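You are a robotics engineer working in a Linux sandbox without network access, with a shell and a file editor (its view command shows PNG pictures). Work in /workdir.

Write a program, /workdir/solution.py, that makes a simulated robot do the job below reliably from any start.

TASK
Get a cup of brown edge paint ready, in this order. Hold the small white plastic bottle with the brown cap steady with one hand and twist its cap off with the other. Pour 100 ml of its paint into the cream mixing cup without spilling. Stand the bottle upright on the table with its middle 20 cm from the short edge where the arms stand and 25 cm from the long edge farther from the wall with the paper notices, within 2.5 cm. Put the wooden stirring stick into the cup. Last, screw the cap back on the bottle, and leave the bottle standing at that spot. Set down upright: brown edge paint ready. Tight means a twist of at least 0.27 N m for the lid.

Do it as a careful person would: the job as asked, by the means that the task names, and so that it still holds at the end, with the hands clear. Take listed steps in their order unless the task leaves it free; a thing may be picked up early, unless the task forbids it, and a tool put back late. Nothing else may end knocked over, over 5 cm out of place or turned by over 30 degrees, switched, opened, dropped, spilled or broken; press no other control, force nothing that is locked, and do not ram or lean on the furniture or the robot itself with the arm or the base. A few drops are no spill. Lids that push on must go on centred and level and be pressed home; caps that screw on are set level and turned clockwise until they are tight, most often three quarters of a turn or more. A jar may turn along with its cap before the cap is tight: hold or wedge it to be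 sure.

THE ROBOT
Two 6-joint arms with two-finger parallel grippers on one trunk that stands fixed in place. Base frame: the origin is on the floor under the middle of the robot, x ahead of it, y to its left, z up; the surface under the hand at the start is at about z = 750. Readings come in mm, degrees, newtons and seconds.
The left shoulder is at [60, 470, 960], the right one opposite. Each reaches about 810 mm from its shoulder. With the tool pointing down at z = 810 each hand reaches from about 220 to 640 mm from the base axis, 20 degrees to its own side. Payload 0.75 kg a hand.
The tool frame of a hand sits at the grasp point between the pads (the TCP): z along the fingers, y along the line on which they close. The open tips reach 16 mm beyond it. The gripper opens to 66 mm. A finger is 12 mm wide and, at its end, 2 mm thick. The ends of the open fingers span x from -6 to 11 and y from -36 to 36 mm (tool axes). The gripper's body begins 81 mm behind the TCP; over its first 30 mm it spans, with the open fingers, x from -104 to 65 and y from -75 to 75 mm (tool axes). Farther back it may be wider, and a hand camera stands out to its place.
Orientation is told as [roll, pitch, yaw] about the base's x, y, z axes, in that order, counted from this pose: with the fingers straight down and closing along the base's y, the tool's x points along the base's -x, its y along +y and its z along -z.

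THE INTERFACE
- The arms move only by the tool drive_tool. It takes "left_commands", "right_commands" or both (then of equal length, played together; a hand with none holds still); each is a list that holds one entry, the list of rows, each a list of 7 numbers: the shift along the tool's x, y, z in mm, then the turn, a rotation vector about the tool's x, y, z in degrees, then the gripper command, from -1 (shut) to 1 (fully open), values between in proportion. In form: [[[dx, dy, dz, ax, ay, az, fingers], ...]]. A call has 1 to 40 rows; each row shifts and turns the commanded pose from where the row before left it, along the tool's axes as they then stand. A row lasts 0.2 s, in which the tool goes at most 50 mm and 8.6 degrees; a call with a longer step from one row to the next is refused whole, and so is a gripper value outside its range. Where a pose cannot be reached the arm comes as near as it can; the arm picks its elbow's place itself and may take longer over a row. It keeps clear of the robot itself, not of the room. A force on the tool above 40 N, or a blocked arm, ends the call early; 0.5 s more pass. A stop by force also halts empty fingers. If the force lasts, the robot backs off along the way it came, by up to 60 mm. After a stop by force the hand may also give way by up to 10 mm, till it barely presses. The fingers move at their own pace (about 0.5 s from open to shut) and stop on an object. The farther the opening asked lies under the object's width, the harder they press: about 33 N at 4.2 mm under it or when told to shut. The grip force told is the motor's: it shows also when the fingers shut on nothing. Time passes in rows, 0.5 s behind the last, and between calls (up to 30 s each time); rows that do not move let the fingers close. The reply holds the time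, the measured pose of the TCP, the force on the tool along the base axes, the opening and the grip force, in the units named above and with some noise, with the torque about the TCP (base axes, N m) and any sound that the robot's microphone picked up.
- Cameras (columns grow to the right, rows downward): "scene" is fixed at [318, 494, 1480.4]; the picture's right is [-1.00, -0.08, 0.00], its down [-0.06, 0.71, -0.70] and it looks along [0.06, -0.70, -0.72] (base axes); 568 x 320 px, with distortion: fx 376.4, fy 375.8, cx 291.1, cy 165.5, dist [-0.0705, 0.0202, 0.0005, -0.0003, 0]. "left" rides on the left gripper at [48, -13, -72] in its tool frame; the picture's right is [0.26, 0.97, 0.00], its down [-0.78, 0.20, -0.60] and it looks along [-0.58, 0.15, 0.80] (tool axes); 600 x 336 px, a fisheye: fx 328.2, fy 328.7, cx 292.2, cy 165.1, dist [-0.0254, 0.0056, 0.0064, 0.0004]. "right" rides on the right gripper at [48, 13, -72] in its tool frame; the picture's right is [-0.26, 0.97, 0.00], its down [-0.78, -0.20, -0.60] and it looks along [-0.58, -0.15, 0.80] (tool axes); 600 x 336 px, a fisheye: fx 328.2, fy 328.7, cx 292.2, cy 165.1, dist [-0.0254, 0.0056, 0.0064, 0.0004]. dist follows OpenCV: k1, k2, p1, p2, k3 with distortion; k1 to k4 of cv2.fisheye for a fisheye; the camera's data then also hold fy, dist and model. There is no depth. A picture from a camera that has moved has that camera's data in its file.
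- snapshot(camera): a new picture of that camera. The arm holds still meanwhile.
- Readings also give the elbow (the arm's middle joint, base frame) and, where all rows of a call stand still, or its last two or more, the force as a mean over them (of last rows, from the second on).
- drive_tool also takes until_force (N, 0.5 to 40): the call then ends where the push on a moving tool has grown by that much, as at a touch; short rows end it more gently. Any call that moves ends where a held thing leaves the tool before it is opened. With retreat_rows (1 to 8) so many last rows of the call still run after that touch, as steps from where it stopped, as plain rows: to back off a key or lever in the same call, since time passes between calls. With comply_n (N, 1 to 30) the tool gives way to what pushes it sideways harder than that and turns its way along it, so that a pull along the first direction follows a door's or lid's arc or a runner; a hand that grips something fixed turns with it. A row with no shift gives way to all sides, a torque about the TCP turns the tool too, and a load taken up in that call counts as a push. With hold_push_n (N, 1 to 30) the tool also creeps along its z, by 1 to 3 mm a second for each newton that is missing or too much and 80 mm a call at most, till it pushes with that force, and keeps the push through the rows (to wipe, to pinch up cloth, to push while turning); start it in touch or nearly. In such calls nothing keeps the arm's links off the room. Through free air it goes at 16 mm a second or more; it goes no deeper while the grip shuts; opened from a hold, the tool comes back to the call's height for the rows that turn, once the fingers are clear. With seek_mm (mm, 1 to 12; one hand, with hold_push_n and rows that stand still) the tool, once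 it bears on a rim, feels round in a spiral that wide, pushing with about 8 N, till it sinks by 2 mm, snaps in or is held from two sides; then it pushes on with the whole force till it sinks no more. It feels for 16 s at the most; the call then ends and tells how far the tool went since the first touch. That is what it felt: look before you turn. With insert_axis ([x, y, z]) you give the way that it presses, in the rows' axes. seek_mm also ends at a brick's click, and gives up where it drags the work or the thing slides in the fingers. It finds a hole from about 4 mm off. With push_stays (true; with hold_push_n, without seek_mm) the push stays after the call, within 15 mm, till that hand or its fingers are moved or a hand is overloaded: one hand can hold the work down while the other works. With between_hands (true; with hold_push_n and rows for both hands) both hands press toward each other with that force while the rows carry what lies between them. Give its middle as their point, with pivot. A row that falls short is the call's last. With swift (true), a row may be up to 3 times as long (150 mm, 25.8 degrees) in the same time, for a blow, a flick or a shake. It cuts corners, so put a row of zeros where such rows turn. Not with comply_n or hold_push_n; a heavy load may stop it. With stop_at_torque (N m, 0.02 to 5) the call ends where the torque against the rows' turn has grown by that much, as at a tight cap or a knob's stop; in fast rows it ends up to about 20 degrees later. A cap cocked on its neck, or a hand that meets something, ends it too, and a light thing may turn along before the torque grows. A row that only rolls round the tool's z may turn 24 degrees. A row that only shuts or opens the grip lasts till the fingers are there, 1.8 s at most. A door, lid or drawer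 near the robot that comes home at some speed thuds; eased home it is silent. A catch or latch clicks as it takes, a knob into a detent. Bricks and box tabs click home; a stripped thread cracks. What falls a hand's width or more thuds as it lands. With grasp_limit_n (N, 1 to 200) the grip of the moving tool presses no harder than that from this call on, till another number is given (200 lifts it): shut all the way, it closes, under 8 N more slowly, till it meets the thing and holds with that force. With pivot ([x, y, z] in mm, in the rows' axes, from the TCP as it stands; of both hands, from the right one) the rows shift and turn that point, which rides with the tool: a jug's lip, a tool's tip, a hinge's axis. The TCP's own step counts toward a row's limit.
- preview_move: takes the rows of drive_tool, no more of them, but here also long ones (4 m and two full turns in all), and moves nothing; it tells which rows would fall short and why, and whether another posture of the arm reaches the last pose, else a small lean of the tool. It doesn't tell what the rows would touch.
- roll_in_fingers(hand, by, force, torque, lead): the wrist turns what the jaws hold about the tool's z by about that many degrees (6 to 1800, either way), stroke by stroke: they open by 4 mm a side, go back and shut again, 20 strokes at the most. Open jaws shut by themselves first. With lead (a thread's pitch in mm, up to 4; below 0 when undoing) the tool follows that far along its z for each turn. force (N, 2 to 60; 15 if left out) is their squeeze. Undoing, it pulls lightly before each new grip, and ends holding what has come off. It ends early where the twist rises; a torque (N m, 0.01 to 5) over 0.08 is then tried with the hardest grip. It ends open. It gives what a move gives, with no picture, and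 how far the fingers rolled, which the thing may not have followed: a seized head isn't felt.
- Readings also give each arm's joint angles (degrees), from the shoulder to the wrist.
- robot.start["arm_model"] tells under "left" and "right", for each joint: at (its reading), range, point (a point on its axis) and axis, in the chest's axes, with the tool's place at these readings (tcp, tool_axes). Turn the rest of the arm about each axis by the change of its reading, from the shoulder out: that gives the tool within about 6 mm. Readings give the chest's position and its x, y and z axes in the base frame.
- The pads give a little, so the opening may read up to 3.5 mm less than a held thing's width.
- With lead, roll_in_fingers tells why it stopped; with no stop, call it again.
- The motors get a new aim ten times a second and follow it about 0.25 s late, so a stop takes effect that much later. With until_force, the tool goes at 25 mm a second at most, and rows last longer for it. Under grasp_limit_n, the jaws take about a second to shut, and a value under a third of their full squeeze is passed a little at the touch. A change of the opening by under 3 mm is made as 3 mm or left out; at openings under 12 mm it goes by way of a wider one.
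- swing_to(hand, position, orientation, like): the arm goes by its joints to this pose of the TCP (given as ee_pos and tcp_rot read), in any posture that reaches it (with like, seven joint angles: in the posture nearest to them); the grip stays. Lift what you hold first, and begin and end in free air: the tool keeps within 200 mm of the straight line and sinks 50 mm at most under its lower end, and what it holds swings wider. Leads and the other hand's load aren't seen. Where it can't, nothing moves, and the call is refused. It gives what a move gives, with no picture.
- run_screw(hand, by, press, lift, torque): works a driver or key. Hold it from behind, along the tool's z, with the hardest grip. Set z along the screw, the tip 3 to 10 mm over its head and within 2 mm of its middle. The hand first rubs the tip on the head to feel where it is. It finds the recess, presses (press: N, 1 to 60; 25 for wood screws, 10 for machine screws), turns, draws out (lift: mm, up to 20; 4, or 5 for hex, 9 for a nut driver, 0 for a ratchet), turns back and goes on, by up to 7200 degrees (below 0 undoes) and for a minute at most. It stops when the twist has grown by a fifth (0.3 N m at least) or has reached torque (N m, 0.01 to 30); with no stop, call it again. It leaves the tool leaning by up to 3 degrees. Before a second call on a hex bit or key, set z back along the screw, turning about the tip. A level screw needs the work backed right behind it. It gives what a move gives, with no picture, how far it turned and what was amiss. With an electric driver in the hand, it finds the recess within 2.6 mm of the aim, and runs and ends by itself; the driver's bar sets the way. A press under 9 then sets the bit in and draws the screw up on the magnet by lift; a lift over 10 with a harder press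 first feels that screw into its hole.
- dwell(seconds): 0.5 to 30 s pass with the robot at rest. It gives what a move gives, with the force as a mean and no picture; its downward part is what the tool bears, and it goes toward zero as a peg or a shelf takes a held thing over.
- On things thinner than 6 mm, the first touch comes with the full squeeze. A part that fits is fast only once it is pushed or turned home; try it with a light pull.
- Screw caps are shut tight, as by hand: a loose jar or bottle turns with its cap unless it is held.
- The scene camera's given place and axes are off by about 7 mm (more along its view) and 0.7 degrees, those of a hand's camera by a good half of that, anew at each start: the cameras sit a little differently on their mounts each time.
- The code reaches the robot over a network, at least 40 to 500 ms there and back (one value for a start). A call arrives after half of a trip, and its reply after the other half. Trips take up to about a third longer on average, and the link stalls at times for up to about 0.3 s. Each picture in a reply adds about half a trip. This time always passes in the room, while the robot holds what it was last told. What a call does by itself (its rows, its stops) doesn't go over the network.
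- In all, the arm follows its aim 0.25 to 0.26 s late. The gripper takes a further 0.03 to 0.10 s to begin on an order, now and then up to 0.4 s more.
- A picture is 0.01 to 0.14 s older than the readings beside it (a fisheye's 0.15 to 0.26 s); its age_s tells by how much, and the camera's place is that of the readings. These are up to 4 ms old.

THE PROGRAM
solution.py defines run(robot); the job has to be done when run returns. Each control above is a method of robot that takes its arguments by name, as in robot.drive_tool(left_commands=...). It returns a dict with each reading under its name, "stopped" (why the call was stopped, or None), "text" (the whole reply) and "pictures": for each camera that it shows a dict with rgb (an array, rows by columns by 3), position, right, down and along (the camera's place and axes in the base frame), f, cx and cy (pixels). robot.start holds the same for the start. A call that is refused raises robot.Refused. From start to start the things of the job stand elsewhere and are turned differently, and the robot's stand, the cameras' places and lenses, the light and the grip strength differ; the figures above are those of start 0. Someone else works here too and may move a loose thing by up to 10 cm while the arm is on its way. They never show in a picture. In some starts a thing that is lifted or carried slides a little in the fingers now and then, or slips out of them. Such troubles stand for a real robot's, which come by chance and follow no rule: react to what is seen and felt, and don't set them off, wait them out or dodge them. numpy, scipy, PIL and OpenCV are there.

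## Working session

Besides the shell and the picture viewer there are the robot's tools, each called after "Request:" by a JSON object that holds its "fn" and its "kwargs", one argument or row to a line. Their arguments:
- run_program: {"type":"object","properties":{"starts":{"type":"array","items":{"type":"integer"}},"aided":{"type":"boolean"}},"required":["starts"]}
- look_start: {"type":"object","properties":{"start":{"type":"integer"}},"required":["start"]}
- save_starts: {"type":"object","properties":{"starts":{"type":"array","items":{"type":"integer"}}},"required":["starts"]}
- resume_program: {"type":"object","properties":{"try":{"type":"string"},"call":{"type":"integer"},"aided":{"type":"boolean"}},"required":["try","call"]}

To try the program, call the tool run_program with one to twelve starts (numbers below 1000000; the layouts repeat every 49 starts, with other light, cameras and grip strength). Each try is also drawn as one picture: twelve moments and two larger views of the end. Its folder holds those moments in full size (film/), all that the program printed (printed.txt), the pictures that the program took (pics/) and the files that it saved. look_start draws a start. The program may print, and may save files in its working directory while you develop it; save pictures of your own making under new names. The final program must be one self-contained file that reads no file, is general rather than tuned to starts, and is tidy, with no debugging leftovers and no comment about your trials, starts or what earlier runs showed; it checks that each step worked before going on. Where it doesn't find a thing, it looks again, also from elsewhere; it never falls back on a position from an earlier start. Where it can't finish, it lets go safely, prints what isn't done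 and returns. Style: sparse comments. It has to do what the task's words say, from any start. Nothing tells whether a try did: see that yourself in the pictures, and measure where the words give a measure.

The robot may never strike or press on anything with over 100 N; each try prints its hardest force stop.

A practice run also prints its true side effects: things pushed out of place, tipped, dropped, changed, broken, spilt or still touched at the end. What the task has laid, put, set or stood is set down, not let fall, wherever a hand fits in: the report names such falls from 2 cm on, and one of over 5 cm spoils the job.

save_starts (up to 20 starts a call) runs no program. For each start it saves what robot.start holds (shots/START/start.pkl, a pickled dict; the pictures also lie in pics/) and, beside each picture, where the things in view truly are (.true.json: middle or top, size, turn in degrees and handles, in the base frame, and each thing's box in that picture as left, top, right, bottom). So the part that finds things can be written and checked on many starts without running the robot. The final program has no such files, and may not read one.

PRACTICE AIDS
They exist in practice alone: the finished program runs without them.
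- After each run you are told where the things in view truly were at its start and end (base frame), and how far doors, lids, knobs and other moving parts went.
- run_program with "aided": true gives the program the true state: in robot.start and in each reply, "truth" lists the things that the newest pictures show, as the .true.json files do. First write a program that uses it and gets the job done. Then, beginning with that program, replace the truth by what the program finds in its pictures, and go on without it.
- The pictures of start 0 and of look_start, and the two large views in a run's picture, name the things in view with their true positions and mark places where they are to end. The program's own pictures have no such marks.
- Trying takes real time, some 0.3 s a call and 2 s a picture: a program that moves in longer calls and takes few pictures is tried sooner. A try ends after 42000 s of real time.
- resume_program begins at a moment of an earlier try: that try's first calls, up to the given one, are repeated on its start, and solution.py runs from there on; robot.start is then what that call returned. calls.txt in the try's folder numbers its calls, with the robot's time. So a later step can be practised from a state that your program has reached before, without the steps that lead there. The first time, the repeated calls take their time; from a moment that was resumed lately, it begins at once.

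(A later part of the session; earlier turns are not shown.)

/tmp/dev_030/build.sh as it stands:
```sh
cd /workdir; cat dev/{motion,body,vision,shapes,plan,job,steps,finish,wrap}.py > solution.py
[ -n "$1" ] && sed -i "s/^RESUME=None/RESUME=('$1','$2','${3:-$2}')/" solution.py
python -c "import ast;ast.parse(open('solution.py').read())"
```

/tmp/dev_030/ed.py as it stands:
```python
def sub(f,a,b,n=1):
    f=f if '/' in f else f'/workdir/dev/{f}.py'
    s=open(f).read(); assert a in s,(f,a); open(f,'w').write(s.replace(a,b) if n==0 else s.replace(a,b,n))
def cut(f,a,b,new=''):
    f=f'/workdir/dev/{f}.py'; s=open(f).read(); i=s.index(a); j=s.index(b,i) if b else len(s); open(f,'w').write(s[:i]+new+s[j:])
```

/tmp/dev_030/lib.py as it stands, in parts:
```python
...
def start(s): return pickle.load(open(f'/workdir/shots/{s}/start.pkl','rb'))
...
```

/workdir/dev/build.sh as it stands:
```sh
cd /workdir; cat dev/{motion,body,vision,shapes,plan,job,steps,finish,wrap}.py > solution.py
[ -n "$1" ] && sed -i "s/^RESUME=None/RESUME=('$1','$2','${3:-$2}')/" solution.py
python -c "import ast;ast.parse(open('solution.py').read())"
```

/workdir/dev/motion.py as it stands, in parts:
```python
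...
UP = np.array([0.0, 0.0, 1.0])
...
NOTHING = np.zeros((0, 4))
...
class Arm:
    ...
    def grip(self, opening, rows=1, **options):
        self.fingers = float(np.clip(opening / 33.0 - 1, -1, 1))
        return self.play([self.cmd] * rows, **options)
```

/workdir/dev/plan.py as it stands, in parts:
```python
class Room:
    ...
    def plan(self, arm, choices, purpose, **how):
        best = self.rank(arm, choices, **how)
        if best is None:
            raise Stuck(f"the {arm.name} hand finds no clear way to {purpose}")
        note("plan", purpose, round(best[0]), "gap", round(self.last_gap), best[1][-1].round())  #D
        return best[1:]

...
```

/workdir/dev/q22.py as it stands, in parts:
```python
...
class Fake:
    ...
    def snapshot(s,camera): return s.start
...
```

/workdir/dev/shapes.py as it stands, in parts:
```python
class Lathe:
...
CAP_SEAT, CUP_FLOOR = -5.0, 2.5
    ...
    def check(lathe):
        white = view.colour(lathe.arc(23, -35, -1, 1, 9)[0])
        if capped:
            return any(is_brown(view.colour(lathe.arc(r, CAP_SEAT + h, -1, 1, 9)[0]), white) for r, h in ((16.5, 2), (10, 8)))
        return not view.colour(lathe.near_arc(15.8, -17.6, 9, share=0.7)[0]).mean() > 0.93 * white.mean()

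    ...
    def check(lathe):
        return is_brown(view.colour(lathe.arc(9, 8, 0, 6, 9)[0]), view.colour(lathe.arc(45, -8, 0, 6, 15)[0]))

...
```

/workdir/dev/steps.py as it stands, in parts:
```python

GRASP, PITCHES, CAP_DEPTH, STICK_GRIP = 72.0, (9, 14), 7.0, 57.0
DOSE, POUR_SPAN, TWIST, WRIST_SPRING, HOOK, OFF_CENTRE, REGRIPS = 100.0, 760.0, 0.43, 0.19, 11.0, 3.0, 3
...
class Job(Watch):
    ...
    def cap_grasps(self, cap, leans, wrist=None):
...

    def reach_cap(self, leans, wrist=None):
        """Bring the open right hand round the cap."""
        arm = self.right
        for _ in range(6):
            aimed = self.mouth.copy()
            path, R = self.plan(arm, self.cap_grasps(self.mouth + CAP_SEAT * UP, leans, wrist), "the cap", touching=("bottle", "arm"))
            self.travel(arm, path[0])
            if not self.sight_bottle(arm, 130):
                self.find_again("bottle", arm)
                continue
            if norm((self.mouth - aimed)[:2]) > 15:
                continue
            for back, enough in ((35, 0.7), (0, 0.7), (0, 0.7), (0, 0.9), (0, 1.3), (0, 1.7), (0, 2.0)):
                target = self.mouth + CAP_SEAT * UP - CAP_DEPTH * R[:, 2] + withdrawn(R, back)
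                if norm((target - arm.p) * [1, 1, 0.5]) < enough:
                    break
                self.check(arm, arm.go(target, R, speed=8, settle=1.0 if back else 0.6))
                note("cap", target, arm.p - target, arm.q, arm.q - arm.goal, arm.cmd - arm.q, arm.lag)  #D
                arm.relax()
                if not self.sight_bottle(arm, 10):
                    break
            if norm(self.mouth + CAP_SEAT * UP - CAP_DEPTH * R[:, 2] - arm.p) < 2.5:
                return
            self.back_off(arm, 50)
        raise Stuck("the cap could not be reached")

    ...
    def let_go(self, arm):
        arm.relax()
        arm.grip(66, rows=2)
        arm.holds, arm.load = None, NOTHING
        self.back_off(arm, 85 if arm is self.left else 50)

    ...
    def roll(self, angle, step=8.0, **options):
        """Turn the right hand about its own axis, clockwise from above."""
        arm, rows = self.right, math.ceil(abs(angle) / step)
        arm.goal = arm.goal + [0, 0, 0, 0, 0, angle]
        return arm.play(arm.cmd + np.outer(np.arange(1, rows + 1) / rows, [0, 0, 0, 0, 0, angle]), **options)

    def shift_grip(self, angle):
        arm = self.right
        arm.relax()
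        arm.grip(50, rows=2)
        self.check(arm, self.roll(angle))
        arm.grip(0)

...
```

```bash
cd /workdir; sed -n 150,192p runs/051_start34325/calls.txt | tr '\n' ';'; echo; ls runs/051_start34325/pics | grep png | sort -n | tr '\n' ' '; echo; sed -n 420,492p dev/steps.py
```

```text
150 218.3 s snapshot;151 219.4 s drive_tool;152 219.6 s snapshot;153 220.8 s drive_tool;154 221.0 s snapshot;155 222.9 s drive_tool;156 226.6 s dwell;157 226.8 s snapshot;158 227.2 s snapshot;159 227.6 s snapshot;160 232.5 s drive_tool;161 232.7 s snapshot;162 234.4 s drive_tool;163 235.3 s drive_tool;164 236.4 s drive_tool;165 238.3 s drive_tool;166 242.6 s drive_tool;167 243.5 s drive_tool;168 243.7 s snapshot;169 246.7 s drive_tool;170 246.9 s snapshot;171 248.7 s drive_tool;172 249.6 s drive_tool;173 250.5 s drive_tool;174 251.4 s drive_tool;175 252.3 s drive_tool;176 253.2 s drive_tool;177 254.1 s drive_tool;178 255.0 s drive_tool;179 257.2 s drive_tool;180 258.2 s drive_tool;181 259.1 s drive_tool;182 260.4 s drive_tool;183 263.2 s drive_tool;184 263.4 s snapshot;185 267.9 s drive_tool;186 269.6 s swing_to;187 274.4 s drive_tool;188 274.7 s snapshot;189 276.6 s drive_tool;190 280.6 s drive_tool;191 280.7 s snapshot;192 283.4 s drive_tool;
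000_left.png 000_right.png 000_scene.png 001_scene.png 002_scene.png 006_left.png 009_left.png 011_left.png 015_left.png 017_left.png 020_left.png 024_right.png 027_right.png 030_right.png 035_right.png 040_scene.png 047_left.png 048_scene.png 058_left.png 065_left.png 072_right.png 081_right.png 087_right.png 096_right.png 097_scene.png 102_right.png 104_left.png 107_left.png 108_right.png 110_left.png 116_right.png 119_left.png 122_right.png 124_right.png 126_right.png 128_right.png 131_right.png 133_right.png 135_right.png 137_right.png 139_right.png 141_right.png 143_right.png 146_right.png 148_right.png 150_right.png 152_right.png 154_right.png 156_right.png 158_right.png 160_right.png 163_right.png 165_right.png 167_right.png 169_right.png 171_right.png 173_right.png 175_right.png 177_right.png 179_right.png 183_right.png 184_right.png 185_right.png 187_left.png 195_scene.png 197_left.png 212_left.png 217_scene.png 220_left.png 223_left.png 228_scene.png 231_left.png 237_left.png 246_scene.png 248_scene.png 257_left.png 258_right.png 264_left.png 265_scene.png 271_left.png 277_left.png 291_right.png 292_right.png 302_right.png 317_right.png 335_left.png 
    def tilt_to(self, R, tilt, **how):
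        arm, heights = self.left, self.pour_heights(R)
        now = math.degrees(math.acos(min(1, (arm.fk(arm.goal)[1] @ arm.up)[2])))
        poses = [self.pour_pose(R, t, np.interp(t, TILTS, heights)) for t in np.linspace(now, tilt, int(abs(tilt - now) / 5) + 2)[1:]]
        path = next(arm.traces(poses, arm.goal), None)
        self.check(arm, arm.follow(path, **how) if path else "out of reach")

    def approach_cup(self, R, rim):
        """Tilt the bottle till its lip is over the cup, short of pouring; gives the tilt and the millilitres in the cup."""
        arm = self.left
        for tilt in (30, 45, 52):
            self.tilt_to(R, tilt, speed=12, turn=4)
            if self.bottle_slid():
                self.tilt_to(R, tilt, speed=8, turn=4)
            arm.settle(2.0)
            offset, poured = self.watch(rim)
            if offset is not None:
                note("cup from lip", arm.p + arm.R @ arm.mouth - offset - self.cup)  #D
                self.cup = arm.p + arm.R @ arm.mouth - offset
        if poured is None:
            raise Stuck("the inside of the cup is not in sight")
        return tilt, poured

    def dose(self, R, rim, tilt, poured):
        """Tilt on as the paint rises, till nearly enough has run; gives the tilt and the millilitres last seen."""
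        arm, blind = self.left, 0
        history = [(arm.reply["clock"], poured)]
        while True:
            earlier = history[max(0, len(history) - 3)]
            flow = (poured - earlier[1]) / max(history[-1][0] - earlier[0], 1)
            note("pour", arm.reply["clock"], round(tilt, 1), round(poured, 1), round(flow, 1))  #D
            if poured + 0.7 * flow + 2 >= DOSE or blind > 1 or (tilt >= TILTS[-1] and flow < 0.2) or len(history) > 150:
                return tilt, poured
            # The paint is thick: what it has yet to give at this tilt is some seconds' flow.
            more = np.clip(0.45 * (DOSE - poured - 2.5 * flow), 2, 11)
            tilt = min(tilt + 3, np.interp(more - np.interp(tilt, *HELD_ML), -HELD_ML[1], HELD_ML[0]))
            self.tilt_to(R, tilt, speed=12, turn=4)
            offset, seen = self.watch(rim)
            if offset is not None:
                self.cup[:2] += 0.4 * np.clip(arm.p + arm.R @ arm.mouth - offset - self.cup, -6, 6)[:2]
            blind = blind + 1 if seen is None else 0
            poured = max(poured - 2, seen or 0)
            history.append((arm.reply["clock"], poured))

    def pour(self):
        if not self.left.holds:
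            self.take_bottle()
        R, rim = self.bring_to_cup()
        try:
            tilt, poured = self.approach_cup(R, rim)
            for _ in range(4):
                tilt, poured = self.dose(R, rim, tilt, poured)
                self.tilt_to(R, max(tilt - 22, 50), speed=25, turn=8)
                self.left.call("dwell", seconds=3)
                seen = [ml for ml in (self.watch(rim)[1] for _ in range(3)) if ml is not None]
                note("poured", seen)  #D
                if not seen:
                    raise Stuck("the paint in the cup is not in sight")
                poured = np.median(seen)
                if poured > DOSE - 4 or tilt >= TILTS[-1]:
                    break
                tilt -= 3
                self.tilt_to(R, tilt, speed=12, turn=4)
        finally:
            self.tilt_to(R, 0, speed=14, turn=4)
        self.poured = poured
        self.bottle_slid()
        if abs(poured - DOSE) > 10:
            self.faults.append(f"the cup holds about {poured:.0f} ml instead of {DOSE:.0f}")

    def off_spot(self):
        return norm((self.mouth - self.spot())[:2])
```

View /workdir/runs/051_start34325/film.png

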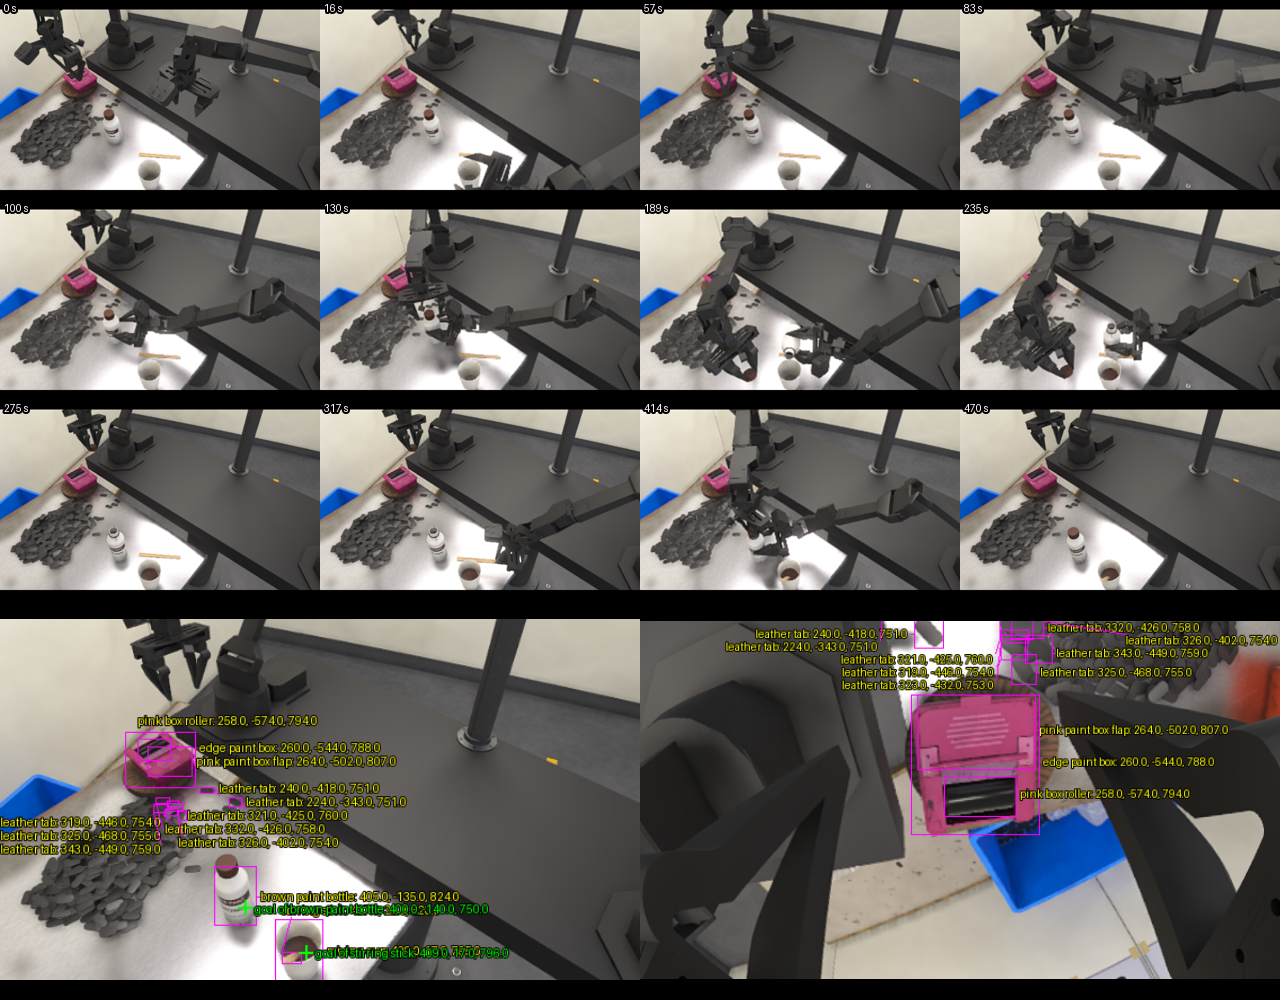

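```bash
cd /workdir; cat > solution.py <<'E'
def run(robot):
    print({k:v for k,v in robot.start.items() if k not in('pictures','text','truth','arm_model') and not k.startswith('chest')})
    robot.snapshot(camera='scene'); robot.snapshot(camera='right')
E
```

```text
(no output)
```

Request:
{"fn": "resume_program", "kwargs": {
  "try": "051_start34325",
  "call": 162,
  "aided": true
}}

```text
start 34325: the program ran to its end; ended at 235 s after 2 calls; force stops 1, the hardest at 40 N; side effects: brown bottle is still touched; brown bottle/cap is still touched; picture: runs/054_start34325/film.png
truly, at the start (base frame, mm): brown paint bottle middle [363.0, -204.0, 824.0], turned 102.0 degrees; mixing cup middle [409.0, 17.0, 795.0], turned -170.0 degrees; steel table top [830.0, -270.0, 750.0], turned -90.0 degrees; stirring stick middle [314.0, -23.0, 752.0], turned 125.0 degrees; lid middle [363.0, -204.0, 893.0], turned 102.0 degrees; leather tab middle [419.0, -308.0, 758.0], turned 1.0 degrees; leather tab middle [409.0, -327.0, 757.0], turned 5.0 degrees; leather tab middle [416.0, -318.0, 756.0], turned -33.0 degrees; leather tab middle [445.0, -320.0, 758.0], turned -39.0 degrees; leather tab middle [408.0, -349.0, 758.0], turned -36.0 degrees; leather tab middle [382.0, -320.0, 754.0], turned 33.0 degrees; leather tab middle [414.0, -345.0, 757.0], turned 11.0 degrees; leather tab middle [378.0, -367.0, 761.0], turned 74.0 degrees; leather tab middle [426.0, -304.0, 753.0], turned 3.0 degrees; leather tab middle [420.0, -342.0, 755.0], turned -1.0 degrees; leather tab middle [399.0, -274.0, 751.0], turned -45.0 degrees
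truly, at the end (base frame, mm): brown paint bottle middle [332.0, -38.0, 860.0], turned 105.0 degrees; mixing cup middle [409.0, 17.0, 795.0], turned -170.0 degrees; stirring stick middle [314.0, -23.0, 752.0], turned 125.0 degrees; lid middle [515.0, -36.0, 927.0], turned 144.0 degrees; leather tab middle [553.0, -263.0, 752.0], turned -19.0 degrees; leather tab middle [539.0, -274.0, 758.0], turned -51.0 degrees; leather tab middle [527.0, -279.0, 755.0], turned 25.0 degrees; leather tab middle [426.0, -304.0, 753.0], turned 3.0 degrees; leather tab middle [419.0, -308.0, 758.0], turned 1.0 degrees; leather tab middle [566.0, -276.0, 756.0], turned -36.0 degrees; leather tab middle [338.0, -323.0, 751.0], turned -40.0 degrees; leather tab middle [382.0, -320.0, 754.0], turned 33.0 degrees; leather tab middle [522.0, -287.0, 756.0], turned -4.0 degrees; leather tab middle [584.0, -279.0, 757.0], turned -33.0 degrees; leather tab middle [370.0, -325.0, 752.0], turned 75.0 degrees; leather tab middle [416.0, -318.0, 756.0], turned -33.0 degrees
truly, parts that move: pink paint box flap turns from 0 (shut) to 115 (open) degrees: -0 at the start, -0 to -0 on the way, -0 at the end; pink box roller turns from 0 (shut) to 360 (open) degrees: 0 at the start, 0 to 0 on the way, 0 at the end
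{'stopped': 'stopped in row 3 (right hand): the force on the tool passed its limit at 40 N (the readings are from after the stop); the commanded pose is now the measured one', 'clock': 234.4, 'left_ee_pos': [337.8, -38.0, 862.4], 'left_tcp_rot': [-10.5, -75.6, -41.9], 'left_ft_force': [0.9, -0.1, -0.4], 'left_torque': [0.07, 0.05, 0.03], 'left_grip_width': 50.3, 'left_gripper_force': 32.0, 'left_joint angles': [65.6, 36.8, 0.0, 110.7, 17.9, -44.4, -7.2], 'left_elbow': [154.1, 263.0, 1164.9], 'right_ee_pos': [514.4, -42.1, 928.7], 'right_tcp_rot': [6.3, 19.7, -77.0], 'right_ft_force': [-23.2, -20.1, -4.3], 'right_torque': [-0.35, 0.17, 0.12], 'right_grip_width': 32.3, 'right_gripper_force': 32.9, 'right_joint angles': [38.6, 52.3, 0.0, 33.9, 15.0, 79.4, 115.8], 'right_elbow': [274.0, -298.9, 1096.0], "right joints allow a turn about the tool's z of": [60.0, -290.0], 'stops so far': '1, the hardest at 40 N', 'stopped in row 3 (right hand)': 'the force on the tool passed its limit at 40 N (the readings are from after the stop); the commanded pose is now the measured one'}
```

Request:
{"fn": "resume_program", "kwargs": {
  "try": "051_start34325",
  "call": 161,
  "aided": true
}}

```text
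start 34325: the program ran to its end; ended at 233 s after 2 calls; force stops 0; side effects: brown bottle is still touched; brown bottle/cap is still touched; picture: runs/055_start34325/film.png
truly, at the start (base frame, mm): brown paint bottle middle [363.0, -204.0, 824.0], turned 102.0 degrees; mixing cup middle [409.0, 17.0, 795.0], turned -170.0 degrees; steel table top [830.0, -270.0, 750.0], turned -90.0 degrees; stirring stick middle [314.0, -23.0, 752.0], turned 125.0 degrees; lid middle [363.0, -204.0, 893.0], turned 102.0 degrees; leather tab middle [419.0, -308.0, 758.0], turned 1.0 degrees; leather tab middle [409.0, -327.0, 757.0], turned 5.0 degrees; leather tab middle [416.0, -318.0, 756.0], turned -33.0 degrees; leather tab middle [445.0, -320.0, 758.0], turned -39.0 degrees; leather tab middle [408.0, -349.0, 758.0], turned -36.0 degrees; leather tab middle [382.0, -320.0, 754.0], turned 33.0 degrees; leather tab middle [414.0, -345.0, 757.0], turned 11.0 degrees; leather tab middle [378.0, -367.0, 761.0], turned 74.0 degrees; leather tab middle [426.0, -304.0, 753.0], turned 3.0 degrees; leather tab middle [420.0, -342.0, 755.0], turned -1.0 degrees; leather tab middle [399.0, -274.0, 751.0], turned -45.0 degrees
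truly, at the end (base frame, mm): brown paint bottle middle [332.0, -38.0, 860.0], turned 105.0 degrees; mixing cup middle [409.0, 17.0, 795.0], turned -170.0 degrees; stirring stick middle [314.0, -23.0, 752.0], turned 125.0 degrees; lid middle [514.0, -23.0, 921.0], turned 144.0 degrees; leather tab middle [399.0, -274.0, 751.0], turned -45.0 degrees; leather tab middle [553.0, -263.0, 752.0], turned -19.0 degrees; leather tab middle [426.0, -304.0, 753.0], turned 3.0 degrees; leather tab middle [419.0, -308.0, 758.0], turned 1.0 degrees; leather tab middle [539.0, -274.0, 758.0], turned -51.0 degrees; leather tab middle [338.0, -323.0, 751.0], turned -40.0 degrees; leather tab middle [382.0, -320.0, 754.0], turned 33.0 degrees; leather tab middle [527.0, -279.0, 755.0], turned 25.0 degrees; leather tab middle [370.0, -325.0, 752.0], turned 75.0 degrees; leather tab middle [566.0, -276.0, 756.0], turned -36.0 degrees; leather tab middle [416.0, -318.0, 756.0], turned -33.0 degrees; leather tab middle [408.0, -322.0, 752.0], turned 15.0 degrees
truly, parts that move: pink paint box flap turns from 0 (shut) to 115 (open) degrees: -0 at the start, -0 to -0 on the way, -0 at the end; pink box roller turns from 0 (shut) to 360 (open) degrees: 0 at the start, 0 to 0 on the way, 0 at the end
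{'stopped': None, 'clock': 232.7, 'left_ee_pos': [338.3, -37.1, 861.5], 'left_tcp_rot': [-10.0, -75.5, -42.5], 'left_ft_force': [-0.2, 4.4, -11.3], 'left_torque': [-0.28, -0.24, -0.02], 'left_grip_width': 50.3, 'left_gripper_force': 31.6, 'left_joint angles': [65.5, 36.8, 0.0, 110.8, 17.8, -44.4, -7.2], 'left_elbow': [154.0, 263.0, 1164.2], 'right_ee_pos': [515.0, -27.2, 922.7], 'right_tcp_rot': [6.7, 21.1, -76.7], 'right_ft_force': [-0.6, -0.3, 0.3], 'right_torque': [0.01, 0.0, -0.01], 'right_grip_width': 32.3, 'right_gripper_force': 33.4, 'right_joint angles': [39.4, 55.7, 0.0, 29.0, 16.0, 79.9, 116.6], 'right_elbow': [277.9, -292.0, 1079.9], 'taken': ''}
```

```bash
cd /workdir; cp dev/final_050.py.txt solution.py; cat runs/054*/printed.txt runs/055*/printed.txt
```

```text
{'stopped': 'stopped in row 3 (right hand): the force on the tool passed its limit at 40 N (the readings are from after the stop); the commanded pose is now the measured one', 'clock': 234.4, 'left_ee_pos': [337.8, -38.0, 862.4], 'left_tcp_rot': [-10.5, -75.6, -41.9], 'left_ft_force': [0.9, -0.1, -0.4], 'left_torque': [0.07, 0.05, 0.03], 'left_grip_width': 50.3, 'left_gripper_force': 32.0, 'left_joint angles': [65.6, 36.8, 0.0, 110.7, 17.9, -44.4, -7.2], 'left_elbow': [154.1, 263.0, 1164.9], 'right_ee_pos': [514.4, -42.1, 928.7], 'right_tcp_rot': [6.3, 19.7, -77.0], 'right_ft_force': [-23.2, -20.1, -4.3], 'right_torque': [-0.35, 0.17, 0.12], 'right_grip_width': 32.3, 'right_gripper_force': 32.9, 'right_joint angles': [38.6, 52.3, 0.0, 33.9, 15.0, 79.4, 115.8], 'right_elbow': [274.0, -298.9, 1096.0], "right joints allow a turn about the tool's z of": [60.0, -290.0], 'stops so far': '1, the hardest at 40 N', 'stopped in row 3 (right hand)': 'the force on the tool passed its limit at 40 N (the readings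 are from after the stop); the commanded pose is now the measured one'}
{'stopped': None, 'clock': 232.7, 'left_ee_pos': [338.3, -37.1, 861.5], 'left_tcp_rot': [-10.0, -75.5, -42.5], 'left_ft_force': [-0.2, 4.4, -11.3], 'left_torque': [-0.28, -0.24, -0.02], 'left_grip_width': 50.3, 'left_gripper_force': 31.6, 'left_joint angles': [65.5, 36.8, 0.0, 110.8, 17.8, -44.4, -7.2], 'left_elbow': [154.0, 263.0, 1164.2], 'right_ee_pos': [515.0, -27.2, 922.7], 'right_tcp_rot': [6.7, 21.1, -76.7], 'right_ft_force': [-0.6, -0.3, 0.3], 'right_torque': [0.01, 0.0, -0.01], 'right_grip_width': 32.3, 'right_gripper_force': 33.4, 'right_joint angles': [39.4, 55.7, 0.0, 29.0, 16.0, 79.9, 116.6], 'right_elbow': [277.9, -292.0, 1079.9], 'taken': ''}
```

```bash
cd /workdir; python - <<'E'
import sys; sys.path.insert(0,'dev')
from ed import *
sub('steps','GRASP, PITCHES, CAP_DEPTH, STICK_GRIP = 72.0, (9, 14), 7.0, 57.0','GRASP, PITCHES, CAP_DEPTH, CAP_GAPE, STICK_GRIP = 72.0, (9, 14), 7.0, 48.0, 57.0')
sub('steps','''    def reach_cap(self, leans, wrist=None):
        """Bring the open right hand round the cap."""
        arm = self.right
        for _ in range(6):
            aimed = self.mouth.copy()
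            path, R = self.plan(arm, self.cap_grasps(self.mouth + CAP_SEAT * UP, leans, wrist), "the cap", touching=("bottle", "arm"))
''','''    def gape(self, arm):
        """How wide to open; over the hand that holds the bottle, wide open fingers would brush its motor."""
        return CAP_GAPE if arm.other.holds == "bottle" else 66

    def reach_cap(self, leans, wrist=None):
        """Bring the open right hand round the cap."""
        arm = self.right
        arm.grip(self.gape(arm))
        for again in range(6):
            aimed = self.mouth.copy()
            grasps = self.cap_grasps(self.mouth + CAP_SEAT * UP, leans, wrist and wrist - 15 * again)
            path, R = self.plan(arm, grasps, "the cap", touching=("bottle", "arm"))
''')
sub('steps','''        arm.grip(66, rows=2)
        arm.holds, arm.load = None, NOTHING''','''        arm.grip(self.gape(arm), rows=2)
        arm.holds, arm.load = None, NOTHING''')
sub('steps','''        arm.grip(50, rows=2)
        self.check(arm, self.roll(angle))''','''        arm.grip(CAP_GAPE, rows=2)
        self.check(arm, self.roll(angle))''')
sub('finish','arm.grip(50, rows=2)','arm.grip(CAP_GAPE, rows=2)')
E
grep -n "\.grip(" dev/*.py | grep -v "^dev/q\|^dev/mock\|^dev/[a-z]*[0-9]"; grep -n "def hide_hand" -A22 dev/vision.py dev/shapes.py; grep -n "def field" -A12 dev/job.py
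```

```text
dev/finish.py:26:        arm.grip(60)
dev/finish.py:46:        arm.grip(32)
dev/finish.py:58:                arm.grip(0)
dev/finish.py:66:        arm.grip(32)
dev/finish.py:161:        arm.grip(24, rows=3)
dev/finish.py:162:        arm.grip(50, rows=3)
dev/finish.py:167:        arm.grip(66)
dev/finish.py:201:                arm.grip(0)
dev/finish.py:206:        arm.grip(66)
dev/finish.py:216:        arm.grip(66)
dev/finish.py:278:        arm.grip(CAP_GAPE, rows=2)
dev/finish.py:284:        arm.grip(0)
dev/finish.py:377:                arm.grip(min(66, arm.width + 20))
dev/finish.py:386:                arm.grip(66)
dev/steps.py:62:        arm.grip(0)
dev/steps.py:65:            arm.grip(66)
dev/steps.py:78:        arm.grip(66)
dev/steps.py:113:        arm.grip(self.gape(arm))
dev/steps.py:186:        arm.grip(self.gape(arm), rows=2)
dev/steps.py:227:        arm.grip(66)
dev/steps.py:231:        arm.grip(26)
dev/steps.py:237:            arm.grip(0, grasp_limit_n=20)
dev/steps.py:244:            arm.grip(26, rows=3, grasp_limit_n=200)
dev/steps.py:246:        arm.grip(66)
dev/steps.py:290:        arm.grip(CAP_GAPE, rows=2)
dev/steps.py:292:        arm.grip(0)
dev/steps.py:326:            arm.grip(0)
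130:    def field(self, arm):
131-        """What the hand's camera has in sight, in the tool frame."""
132-        view = View(self.robot.start["pictures"][arm.name], arm.name)
133-        view.eye, view.R = arm.camera
134-        hide_hand(view, arm, np.zeros(3), np.eye(3))
135-        return view
136-
137-    def bottle_slid(self):
138-        """Measure how the bottle lies in the left hand, and tell whether that has changed."""
139-        arm, view = self.left, self.own_view(self.left)
140-        if arm.width < 40:
141-            raise Stuck("the bottle has slipped out of the hand")
142-        x = find_slide(view, lambda x: held_bottle_outline(Lathe(*slid(x, arm.mouth, arm.up), view.eye)))
```

```bash
cd /workdir; grep -n "def hide_hand" -A24 dev/*.py | grep -v "^dev/q" | head -40; bash dev/build.sh
```

```text
dev/job.py:309:def hide_hand(view, arm, p, R, but_cap=False):
dev/job.py-310-    for side in (1, -1):
dev/job.py-311-        view.hide_hull((FINGER + [0, arm.width / 2, 0]) * [1, side, 1] @ R.T + p)
dev/job.py-312-    if arm.holds == "cap" and not but_cap:
dev/job.py-313-        lathe = Lathe(p + R @ arm.load[0, :3], R[:, 2], view.eye)
dev/job.py-314-        view.hide_hull(np.vstack([lathe.arc(17.5, h, 0, 2 * np.pi, 20)[0] for h in (-8.5, 8.5)]))
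--
--
--
```

Request:
{"fn": "run_program", "kwargs": {
  "starts": [34324,4925,9814,24536],
  "aided": true
}}

```text
start 34324: the program ran to its end; ended at 577 s after 429 calls; force stops 0; side effects: none; picture: runs/056_start34324/film.png
truly, at the start (base frame, mm): brown paint bottle middle [433.0, -209.0, 824.0], turned -102.0 degrees; mixing cup middle [518.0, 61.0, 795.0], turned 126.0 degrees; steel table top [880.0, -270.0, 750.0], turned -90.0 degrees; stirring stick middle [347.0, -83.0, 752.0], turned 45.0 degrees; lid middle [433.0, -209.0, 893.0], turned -102.0 degrees; leather tab middle [449.0, -274.0, 751.0], turned -45.0 degrees; leather tab middle [389.0, -322.0, 751.0], turned -40.0 degrees; leather tab middle [432.0, -320.0, 754.0], turned 33.0 degrees; leather tab middle [420.0, -325.0, 752.0], turned 75.0 degrees; leather tab middle [397.0, -336.0, 753.0], turned -79.0 degrees; leather tab middle [469.0, -308.0, 758.0], turned 1.0 degrees; leather tab middle [466.0, -318.0, 756.0], turned -33.0 degrees; leather tab middle [459.0, -327.0, 757.0], turned 5.0 degrees; leather tab middle [296.0, -336.0, 751.0], turned -66.0 degrees; leather tab middle [320.0, -347.0, 751.0], turned -68.0 degrees; leather tab middle [476.0, -303.0, 753.0], turned 3.0 degrees
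truly, at the end (base frame, mm): brown paint bottle middle [453.0, -141.0, 824.0], turned -88.0 degrees; mixing cup middle [518.0, 61.0, 795.0], turned 125.0 degrees; steel table top [880.0, -270.0, 750.0], turned -90.0 degrees; stirring stick middle [534.0, 66.0, 820.0], turned 20.0 degrees; pink paint box flap middle [314.0, -502.0, 807.0], turned to -0.0 degrees (shut 0.0, open 115.0); edge paint box middle [310.0, -544.0, 788.0], turned -95.0 degrees; pink box roller middle [308.0, -574.0, 794.0], turned to 0.0 degrees (shut 0.0, open 360.0); leather tab middle [290.0, -418.0, 751.0], turned -58.0 degrees; leather tab middle [274.0, -343.0, 751.0], turned -88.0 degrees; round bamboo stand middle [324.0, -548.0, 759.0], turned -90.0 degrees; leather tab middle [371.0, -425.0, 760.0], turned -30.0 degrees; leather tab middle [296.0, -336.0, 751.0], turned -66.0 degrees; leather tab middle [369.0, -446.0, 754.0], turned -45.0 degrees; leather tab middle [320.0, -347.0, 751.0], turned -68.0 degrees; leather tab middle [375.0, -468.0, 755.0], turned -63.0 degrees; leather tab middle [382.0, -426.0, 758.0], turned 3.0 degrees
truly, parts that move: pink paint box flap turns from 0 (shut) to 115 (open) degrees: -0 at the start, -0 to -0 on the way, -0 at the end; pink box roller turns from 0 (shut) to 360 (open) degrees: 0 at the start, 0 to 0 on the way, 0 at the end
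survey 0; make_room 34; uncap 34; pour 154; stand_bottle 242; put_stick_in 253; screw_cap 326; [263] leave 416; Brown edge paint ready: 101 ml in the cup, the cap turned to 0.46 N m, the bottle 2 mm from its spot.

start 4925: the program ran to its end; ended at 686 s after 354 calls; force stops 0; side effects: none; picture: runs/056_start4925/film.png
truly, at the start (base frame, mm): brown paint bottle middle [363.0, -204.0, 824.0], turned 102.0 degrees; mixing cup middle [409.0, 17.0, 795.0], turned -170.0 degrees; steel table top [830.0, -270.0, 750.0], turned -90.0 degrees; stirring stick middle [314.0, -23.0, 752.0], turned 125.0 degrees; lid middle [363.0, -204.0, 893.0], turned 102.0 degrees; leather tab middle [339.0, -322.0, 751.0], turned -40.0 degrees; leather tab middle [347.0, -336.0, 753.0], turned -79.0 degrees; leather tab middle [382.0, -320.0, 754.0], turned 33.0 degrees; leather tab middle [370.0, -325.0, 752.0], turned 75.0 degrees; leather tab middle [378.0, -367.0, 761.0], turned 74.0 degrees; leather tab middle [399.0, -274.0, 751.0], turned -45.0 degrees; leather tab middle [419.0, -308.0, 758.0], turned 1.0 degrees; leather tab middle [409.0, -327.0, 757.0], turned 5.0 degrees; leather tab middle [270.0, -347.0, 751.0], turned -68.0 degrees; leather tab middle [416.0, -318.0, 756.0], turned -33.0 degrees; leather tab middle [365.0, -348.0, 751.0], turned -96.0 degrees
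truly, at the end (base frame, mm): brown paint bottle middle [405.0, -137.0, 824.0], turned 126.0 degrees; mixing cup middle [409.0, 17.0, 795.0], turned -170.0 degrees; stirring stick middle [421.0, 30.0, 820.0], turned 52.0 degrees; pink paint box flap middle [264.0, -502.0, 807.0], turned to -0.0 degrees (shut 0.0, open 115.0); edge paint box middle [260.0, -544.0, 788.0], turned -95.0 degrees; pink box roller middle [258.0, -574.0, 794.0], turned to 0.0 degrees (shut 0.0, open 360.0); leather tab middle [240.0, -418.0, 751.0], turned -58.0 degrees; leather tab middle [321.0, -425.0, 760.0], turned -30.0 degrees; leather tab middle [319.0, -446.0, 754.0], turned -45.0 degrees; leather tab middle [332.0, -426.0, 758.0], turned 3.0 degrees; leather tab middle [224.0, -343.0, 751.0], turned -88.0 degrees; leather tab middle [329.0, -428.0, 755.0], turned -7.0 degrees; leather tab middle [323.0, -432.0, 753.0], turned -13.0 degrees; leather tab middle [325.0, -468.0, 755.0], turned -63.0 degrees; leather tab middle [326.0, -402.0, 754.0], turned 37.0 degrees; leather tab middle [270.0, -347.0, 751.0], turned -68.0 degrees
truly, parts that move: pink paint box flap turns from 0 (shut) to 115 (open) degrees: -0 at the start, -0 to -0 on the way, -0 at the end; pink box roller turns from 0 (shut) to 360 (open) degrees: 0 at the start, 0 to 0 on the way, 0 at the end
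survey 0; make_room 26; uncap 26; pour 87; stand_bottle 163; put_stick_in 175; screw_cap 238; [264] leave 341; Brown edge paint ready: 99 ml in the cup, the cap turned to 0.47 N m, the bottle 3 mm from its spot.

start 9814: the program ran to its end; ended at 408 s after 316 calls; force stops 0; side effects: none; picture: runs/056_start9814/film.png
truly, at the start (base frame, mm): brown paint bottle middle [420.0, -157.0, 824.0], turned -49.0 degrees; mixing cup middle [453.0, 43.0, 795.0], turned 40.0 degrees; steel table top [830.0, -220.0, 750.0], turned -90.0 degrees; stirring stick middle [240.0, 23.0, 752.0], turned 75.0 degrees; lid middle [420.0, -157.0, 893.0], turned -49.0 degrees; leather tab middle [399.0, -224.0, 751.0], turned -45.0 degrees; leather tab middle [339.0, -273.0, 751.0], turned -40.0 degrees; leather tab middle [382.0, -270.0, 754.0], turned 33.0 degrees; leather tab middle [370.0, -275.0, 752.0], turned 75.0 degrees; leather tab middle [347.0, -286.0, 753.0], turned -79.0 degrees; leather tab middle [419.0, -258.0, 758.0], turned 1.0 degrees; leather tab middle [416.0, -268.0, 756.0], turned -33.0 degrees; leather tab middle [409.0, -277.0, 757.0], turned 5.0 degrees; leather tab middle [426.0, -254.0, 753.0], turned 3.0 degrees; leather tab middle [246.0, -286.0, 751.0], turned -66.0 degrees; leather tab middle [270.0, -297.0, 751.0], turned -68.0 degrees
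truly, at the end (base frame, mm): brown paint bottle middle [401.0, -91.0, 824.0], turned -41.0 degrees; mixing cup middle [453.0, 43.0, 795.0], turned 40.0 degrees; stirring stick middle [459.0, 58.0, 819.0], turned 71.0 degrees; pink paint box flap middle [264.0, -452.0, 807.0], turned to -0.0 degrees (shut 0.0, open 115.0); pink box roller middle [258.0, -524.0, 794.0], turned to 0.0 degrees (shut 0.0, open 360.0); edge paint box middle [260.0, -494.0, 788.0], turned -95.0 degrees; round bamboo stand middle [274.0, -499.0, 759.0], turned -90.0 degrees; leather tab middle [240.0, -368.0, 751.0], turned -58.0 degrees; leather tab middle [325.0, -418.0, 755.0], turned -63.0 degrees; leather tab middle [319.0, -396.0, 754.0], turned -45.0 degrees; leather tab middle [321.0, -375.0, 760.0], turned -30.0 degrees; leather tab middle [344.0, -436.0, 755.0], turned -35.0 degrees; leather tab middle [343.0, -399.0, 759.0], turned -43.0 degrees; leather tab middle [332.0, -376.0, 758.0], turned 3.0 degrees; leather tab middle [339.0, -423.0, 752.0], turned 10.0 degrees; leather tab middle [334.0, -406.0, 752.0], turned 20.0 degrees
truly, parts that move: pink paint box flap turns from 0 (shut) to 115 (open) degrees: -0 at the start, -0 to -0 on the way, -0 at the end; pink box roller turns from 0 (shut) to 360 (open) degrees: 0 at the start, 0 to 0 on the way, 0 at the end
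survey 0; make_room 26; uncap 26; pour 99; stand_bottle 204; put_stick_in 217; screw_cap 255; [261] leave 303; Brown edge paint ready: 98 ml in the cup, the cap turned to 0.45 N m, the bottle 3 mm from its spot.

start 24536: the program ran to its end; ended at 558 s after 405 calls; force stops 0; side effects: none; picture: runs/056_start24536/film.png
truly, at the start (base frame, mm): brown paint bottle middle [414.0, -121.0, 824.0], turned 23.0 degrees; mixing cup middle [492.0, 25.0, 795.0], turned 36.0 degrees; steel table top [880.0, -270.0, 750.0], turned -90.0 degrees; stirring stick middle [296.0, -141.0, 752.0], turned 51.0 degrees; lid middle [414.0, -121.0, 893.0], turned 23.0 degrees; leather tab middle [296.0, -336.0, 751.0], turned -66.0 degrees; leather tab middle [274.0, -343.0, 751.0], turned -88.0 degrees; leather tab middle [320.0, -347.0, 751.0], turned -68.0 degrees; leather tab middle [388.0, -323.0, 751.0], turned -40.0 degrees; leather tab middle [397.0, -336.0, 753.0], turned -79.0 degrees; leather tab middle [420.0, -325.0, 752.0], turned 75.0 degrees; leather tab middle [432.0, -320.0, 754.0], turned 33.0 degrees; leather tab middle [449.0, -274.0, 751.0], turned -45.0 degrees; leather tab middle [415.0, -348.0, 751.0], turned -96.0 degrees; leather tab middle [428.0, -367.0, 761.0], turned 74.0 degrees; leather tab middle [391.0, -395.0, 758.0], turned 54.0 degrees
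truly, at the end (base frame, mm): brown paint bottle middle [452.0, -139.0, 824.0], turned 26.0 degrees; mixing cup middle [492.0, 25.0, 795.0], turned 36.0 degrees; stirring stick middle [493.0, 41.0, 824.0], turned 90.0 degrees; pink paint box flap middle [314.0, -502.0, 807.0], turned to -0.0 degrees (shut 0.0, open 115.0); edge paint box middle [310.0, -544.0, 788.0], turned -95.0 degrees; pink box roller middle [308.0, -574.0, 794.0], turned to 0.0 degrees (shut 0.0, open 360.0); leather tab middle [290.0, -418.0, 751.0], turned -58.0 degrees; leather tab middle [274.0, -343.0, 751.0], turned -88.0 degrees; round bamboo stand middle [324.0, -549.0, 759.0], turned -90.0 degrees; leather tab middle [371.0, -425.0, 760.0], turned -30.0 degrees; leather tab middle [296.0, -336.0, 751.0], turned -66.0 degrees; leather tab middle [320.0, -347.0, 751.0], turned -68.0 degrees; leather tab middle [369.0, -446.0, 754.0], turned -45.0 degrees; leather tab middle [375.0, -468.0, 755.0], turned -63.0 degrees; leather tab middle [382.0, -426.0, 758.0], turned 3.0 degrees; leather tab middle [373.0, -432.0, 753.0], turned -13.0 degrees
truly, parts that move: pink paint box flap turns from 0 (shut) to 115 (open) degrees: -0 at the start, -0 to -0 on the way, -0 at the end; pink box roller turns from 0 (shut) to 360 (open) degrees: 0 at the start, 0 to 0 on the way, 0 at the end
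survey 0; make_room 30; uncap 30; pour 80; stand_bottle 168; put_stick_in 181; screw_cap 283; [262] leave 392; Brown edge paint ready: 103 ml in the cup, the cap turned to 0.48 N m, the bottle 4 mm from its spot.
```

```bash
cd /workdir; cp dev/final_050.py.txt solution.py; for r in runs/056*; do echo $r; grep -v truth $r/notes.txt | awk '/===== uncap/{on=1} /===== pour/{on=0} on' | grep "plan the cap\|sight right\| cap \|pulled\|STOP\|TROUB" | cut -c1-130; done; sed -i 's/0\[345\]\*/056*/' dev/q31.py; python dev/q31.py | tail -4
```

```text
runs/056_start24536
#57 99s plan the cap 9 gap 40 [ 44.  31.  75.   2.  74. 160.]
#59 105s sight right [ 414.03 -119.46  900.27] [0.65 1.13] 0.86 tool [ 1.68 -5.23 71.98] dq [ 0.8  0.2 -0.  -1.8 -0.4  0.2]
#63 110s cap [ 414.03 -119.46  937.27] [ 0.42  0.16 -1.03] [ 43.88  30.23  69.56   1.79  80.63 160.48] [-0.01  0.26 -0.24 -0.04  0
#65 111s sight right [ 414.08 -120.08  899.06] [0.43 0.54] 0.87 tool [-0.89 -0.34 37.62] dq [ 0.8  0.3 -0.1 -1.8 -0.5  0.1]
#70 116s cap [ 414.08 -120.08  901.06] [ 0.65 -0.28 -0.39] [ 43.77  31.77  73.88   1.83  74.78 159.88] [-0.08  0.18 -0.22  0.    0
#72 117s sight right [ 414.01 -120.6   898.07] [0.48 0.31] 0.8 tool [-0.31 -0.42  2.37] dq [ 0.8  0.3 -0.1 -1.8 -0.5  0.1]
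#73 118s cap width 32.3
#77 130s pulled [0.44 0.89 8.58] 0.01
#78 132s pulled [-0.93 -0.04 11.57] -0.01
#80 134s sight right [ 414.71 -120.07  898.05] [-0.15  0.12] 0.81 tool [-0.33  0.72 56.25] dq [ 0.8  0.3 -0.1 -1.8 -0.5  0.1]
runs/056_start34324
#36 86s plan the cap 3 gap 40 [34. 24. 87.  3. 70. 91.]
#38 89s sight right [ 431.48 -208.53  898.63] [0.31 1.02] 0.87 tool [ 0.72  2.71 70.47] dq [ 1.3 -0.2  0.4 -3.1 -0.8  1.4]
#44 96s cap [ 431.48 -208.53  935.63] [-0.1  -1.24 -1.55] [33.74 21.79 84.02  3.03 75.13 90.71] [-0.1   0.15  0.08 -0.06  0.1  -0.
#46 96s sight right [ 432.07 -208.03  900.29] [0.08 0.47] 0.91 tool [ 0.72  1.35 33.45] dq [ 1.3 -0.   0.3 -3.  -0.9  1.3]
#49 100s cap [ 432.07 -208.03  902.29] [0.06 0.12 0.22] [33.79 23.72 87.17  3.11 69.75 90.58] [-0.02  0.02 -0.08  0.07  0.08 -0.21
#51 101s sight right [ 432.41 -207.89  898.99] [0.15 0.13] 0.85 tool [-0.77 -0.08  3.52] dq [ 1.3  0.   0.2 -3.  -0.9  1.3]
#56 105s cap [ 432.41 -207.89  900.99] [ 0.39 -0.02 -0.32] [33.65 23.8  87.36  3.33 69.37 90.74] [-0.15  0.03  0.02  0.29 -0.13 -0
#58 106s sight right [ 432.72 -208.22  898.63] [0.3 0.1] 0.84 tool [-0.2   0.42  1.44] dq [ 1.4  0.1  0.2 -3.  -0.9  1.3]
#73 123s sight right [ 408.43 -171.9   901.13] [0.06 0.62] 0.88 tool [ 1.07  0.27 51.13] dq [ 1.4  0.1  0.1 -3.  -0.9  1.3]
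#101 156s plan the cap 8 gap 40 [ 39.  24.  87.   3.  70. 159.]
#103 161s sight right [ 409.46 -170.95  898.8 ] [1.4  0.24] 0.83 tool [-0.76  0.24 74.79] dq [ 1.4  0.2  0.1 -3.  -1.   1.4]
#108 167s cap [ 409.46 -170.95  935.8 ] [-0.46 -0.23 -1.58] [ 39.15  22.35  82.81   3.04  75.54 158.46] [ 0.   -0.    0.32  0.03 -
#110 167s sight right [ 409.78 -171.84  898.61] [ 0.73 -0.27] 0.86 tool [-0.23  0.66 35.66] dq [ 1.4  0.2  0.1 -3.1 -1.   1.4]
#118 175s cap [ 409.78 -171.84  900.61] [-0.12 -2.33 -1.4 ] [ 38.88  24.28  86.74   2.87  69.81 158.27] [-0.13 -0.12  0.48 -0.2  -
#120 176s sight right [ 409.57 -171.71  898.09] [ 0.73 -0.25] 0.79 tool [ 2.45 -1.23  1.1 ] dq [ 1.4  0.2  0.  -3.1 -1.   1.4]
#126 181s cap [ 409.57 -171.71  900.09] [-0.86 -0.22 -0.19] [ 39.13  24.29  86.58   3.    69.89 158.47] [ 0.09 -0.11  0.22 -0.1  -
#128 182s sight right [ 410.11 -171.61  897.98] [ 0.48 -0.27] 0.71 tool [1.67 0.7  1.05] dq [ 1.4  0.2  0.  -3.1 -1.   1.4]
#136 189s cap [ 410.11 -171.61  899.98] [-1.52 -2.07 -2.1 ] [ 38.96  24.49  86.67   3.05  70.05 158.29] [-0.04 -0.    0.43 -0.1   
#138 189s sight right [ 409.58 -171.47  897.86] [ 0.47 -0.3 ] 0.75 tool [ 2.   -0.14 -0.19] dq [ 1.4  0.2  0.  -3.2 -1.   1.4]
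#144 195s cap [ 409.58 -171.47  899.86] [ 0.23 -0.57  0.15] [ 38.96  24.41  86.38   3.24  69.97 158.02] [-0.09 -0.04  0.03  0.04  
#146 195s sight right [ 410.05 -171.17  898.54] [ 0.62 -0.11] 0.72 tool [0.43 0.76 1.47] dq [ 1.4  0.2  0.  -3.2 -1.   1.4]
#147 197s cap width 32.3
#151 208s pulled [0.11 0.15 9.79] 0.0
#152 210s pulled [ 0.59  0.22 17.79] 0.0
#154 212s sight right [ 409.59 -172.23  898.03] [-1.26 -0.57] 0.83 tool [ 1.15  0.48 63.38] dq [ 1.5  0.2  0.  -3.2 -1.   1.5]
runs/056_start4925
#54 126s plan the cap 13 gap 40 [ 42.  16. 101.  -3.  65. 162.]
#56 134s sight right [ 367.54 -198.06  901.54] [1.47 1.06] 0.87 tool [-0.09  1.1  68.48] dq [-0.4  0.1 -0.1  2.9 -1.4  2.4]
#61 143s cap [ 367.54 -198.06  938.54] [ 0.2  -0.64 -1.27] [ 41.79  13.27  96.38  -2.89  71.84 161.48] [-0.1   0.05  0.18  0.04 -0
#63 144s sight right [ 367.14 -198.57  898.87] [0.66 0.35] 0.85 tool [-0.9  -0.85 38.58] dq [-0.4  0.1 -0.1  2.9 -1.5  2.4]
#69 154s cap [ 367.14 -198.57  900.87] [ 0.08  0.14 -1.14] [ 41.88  15.96 100.16  -2.93  65.39 161.29] [ 0.01  0.13  0.04 -0.   -0
#71 155s sight right [ 367.04 -198.41  898.3 ] [0.35 0.24] 0.7 tool [-0.59 -0.54  1.83] dq [-0.4  0.1 -0.1  2.9 -1.5  2.4]
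#77 163s cap [ 367.04 -198.41  900.3 ] [ 0.17 -0.38 -0.57] [ 41.83  15.93 100.21  -2.92  65.38 161.54] [-0.06  0.03  0.07  0.01 -0
#79 165s sight right [ 367.25 -198.7   898.27] [0.28 0.32] 0.75 tool [-0.39 -0.27  1.34] dq [-0.4  0.1 -0.1  3.  -1.5  2.4]
#80 168s cap width 32.0
#84 181s pulled [0.13 0.28 6.88] 0.0
#85 183s pulled [ 0.28  0.34 13.68] 0.0
#87 186s sight right [ 366.78 -198.67  897.83] [-0.18  0.29] 0.81 tool [-1.66  0.22 60.2 ] dq [-0.4  0.1 -0.1  3.  -1.5  2.4]
runs/056_start9814
#58 94s plan the cap 7 gap 40 [ 40.  27.  81.   2.  71. 160.]
#60 100s sight right [ 419.24 -159.37  898.69] [1.02 1.26] 0.94 tool [ 2.14 -1.01 74.45] dq [ 0.5 -0.6  0.9 -2.  -0.5  0.3]
#66 107s cap [ 419.24 -159.37  935.69] [ 0.09  0.61 -1.4 ] [ 40.41  26.14  77.09   1.95  76.81 160.16] [ 0.05  0.11  0.09 -0.02 -0
#68 107s sight right [ 419.57 -159.37  900.84] [0.69 0.9 ] 0.94 tool [-0.59  0.05 33.15] dq [ 0.5 -0.6  1.  -1.9 -0.5  0.3]
#74 113s cap [ 419.57 -159.37  902.84] [ 0.12 -0.76  0.  ] [ 40.31  27.93  80.33   1.79  72.02 160.15] [-0.02  0.02 -0.04 -0.16  0
#76 114s sight right [ 419.06 -160.01  899.7 ] [0.51 0.53] 0.73 tool [-0.85 -1.23  2.7 ] dq [ 0.5 -0.5  1.  -1.9 -0.6  0.4]
#83 120s cap [ 419.06 -160.01  901.7 ] [-0.11  0.52  0.9 ] [ 40.43  27.72  80.66   1.76  71.68 160.27] [ 0.13 -0.06 -0.08 -0.18  0
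#85 120s sight right [ 418.8  -159.7   899.31] [0.48 0.49] 0.74 tool [-0.82  0.19  3.69] dq [ 0.5 -0.5  1.  -1.9 -0.6  0.4]
#89 124s cap [ 418.8  -159.7   901.31] [ 0.42 -0.31 -0.3 ] [ 40.34  27.86  80.71   1.83  71.64 159.55] [-0.01  0.07 -0.06 -0.12  0
#91 124s sight right [ 419.02 -159.56  899.28] [0.5  0.45] 0.77 tool [-0.86 -0.27  2.64] dq [ 0.5 -0.5  1.  -1.9 -0.7  0.4]
#92 126s cap width 32.1
#96 137s pulled [0.26 0.19 9.54] 0.0
#97 139s pulled [-0.17  0.18 18.  ] 0.0
#99 141s sight right [ 419.35 -159.81  899.28] [-0.69 -0.62] 0.83 tool [-0.27  1.3  64.7 ] dq [ 0.5 -0.5  1.  -1.9 -0.6  0.4]
056_start24536 (np.float64(-4.2), 68, 48, 160, 13, 73)
056_start34324 (np.float64(-2.7), 142, 48, 158, 13, 73)
056_start4925 (np.float64(-7.9), 78, 48, 162, 14, 76)
056_start9814 (np.float64(-5.6), 88, 48, 160, 15, 77)
```

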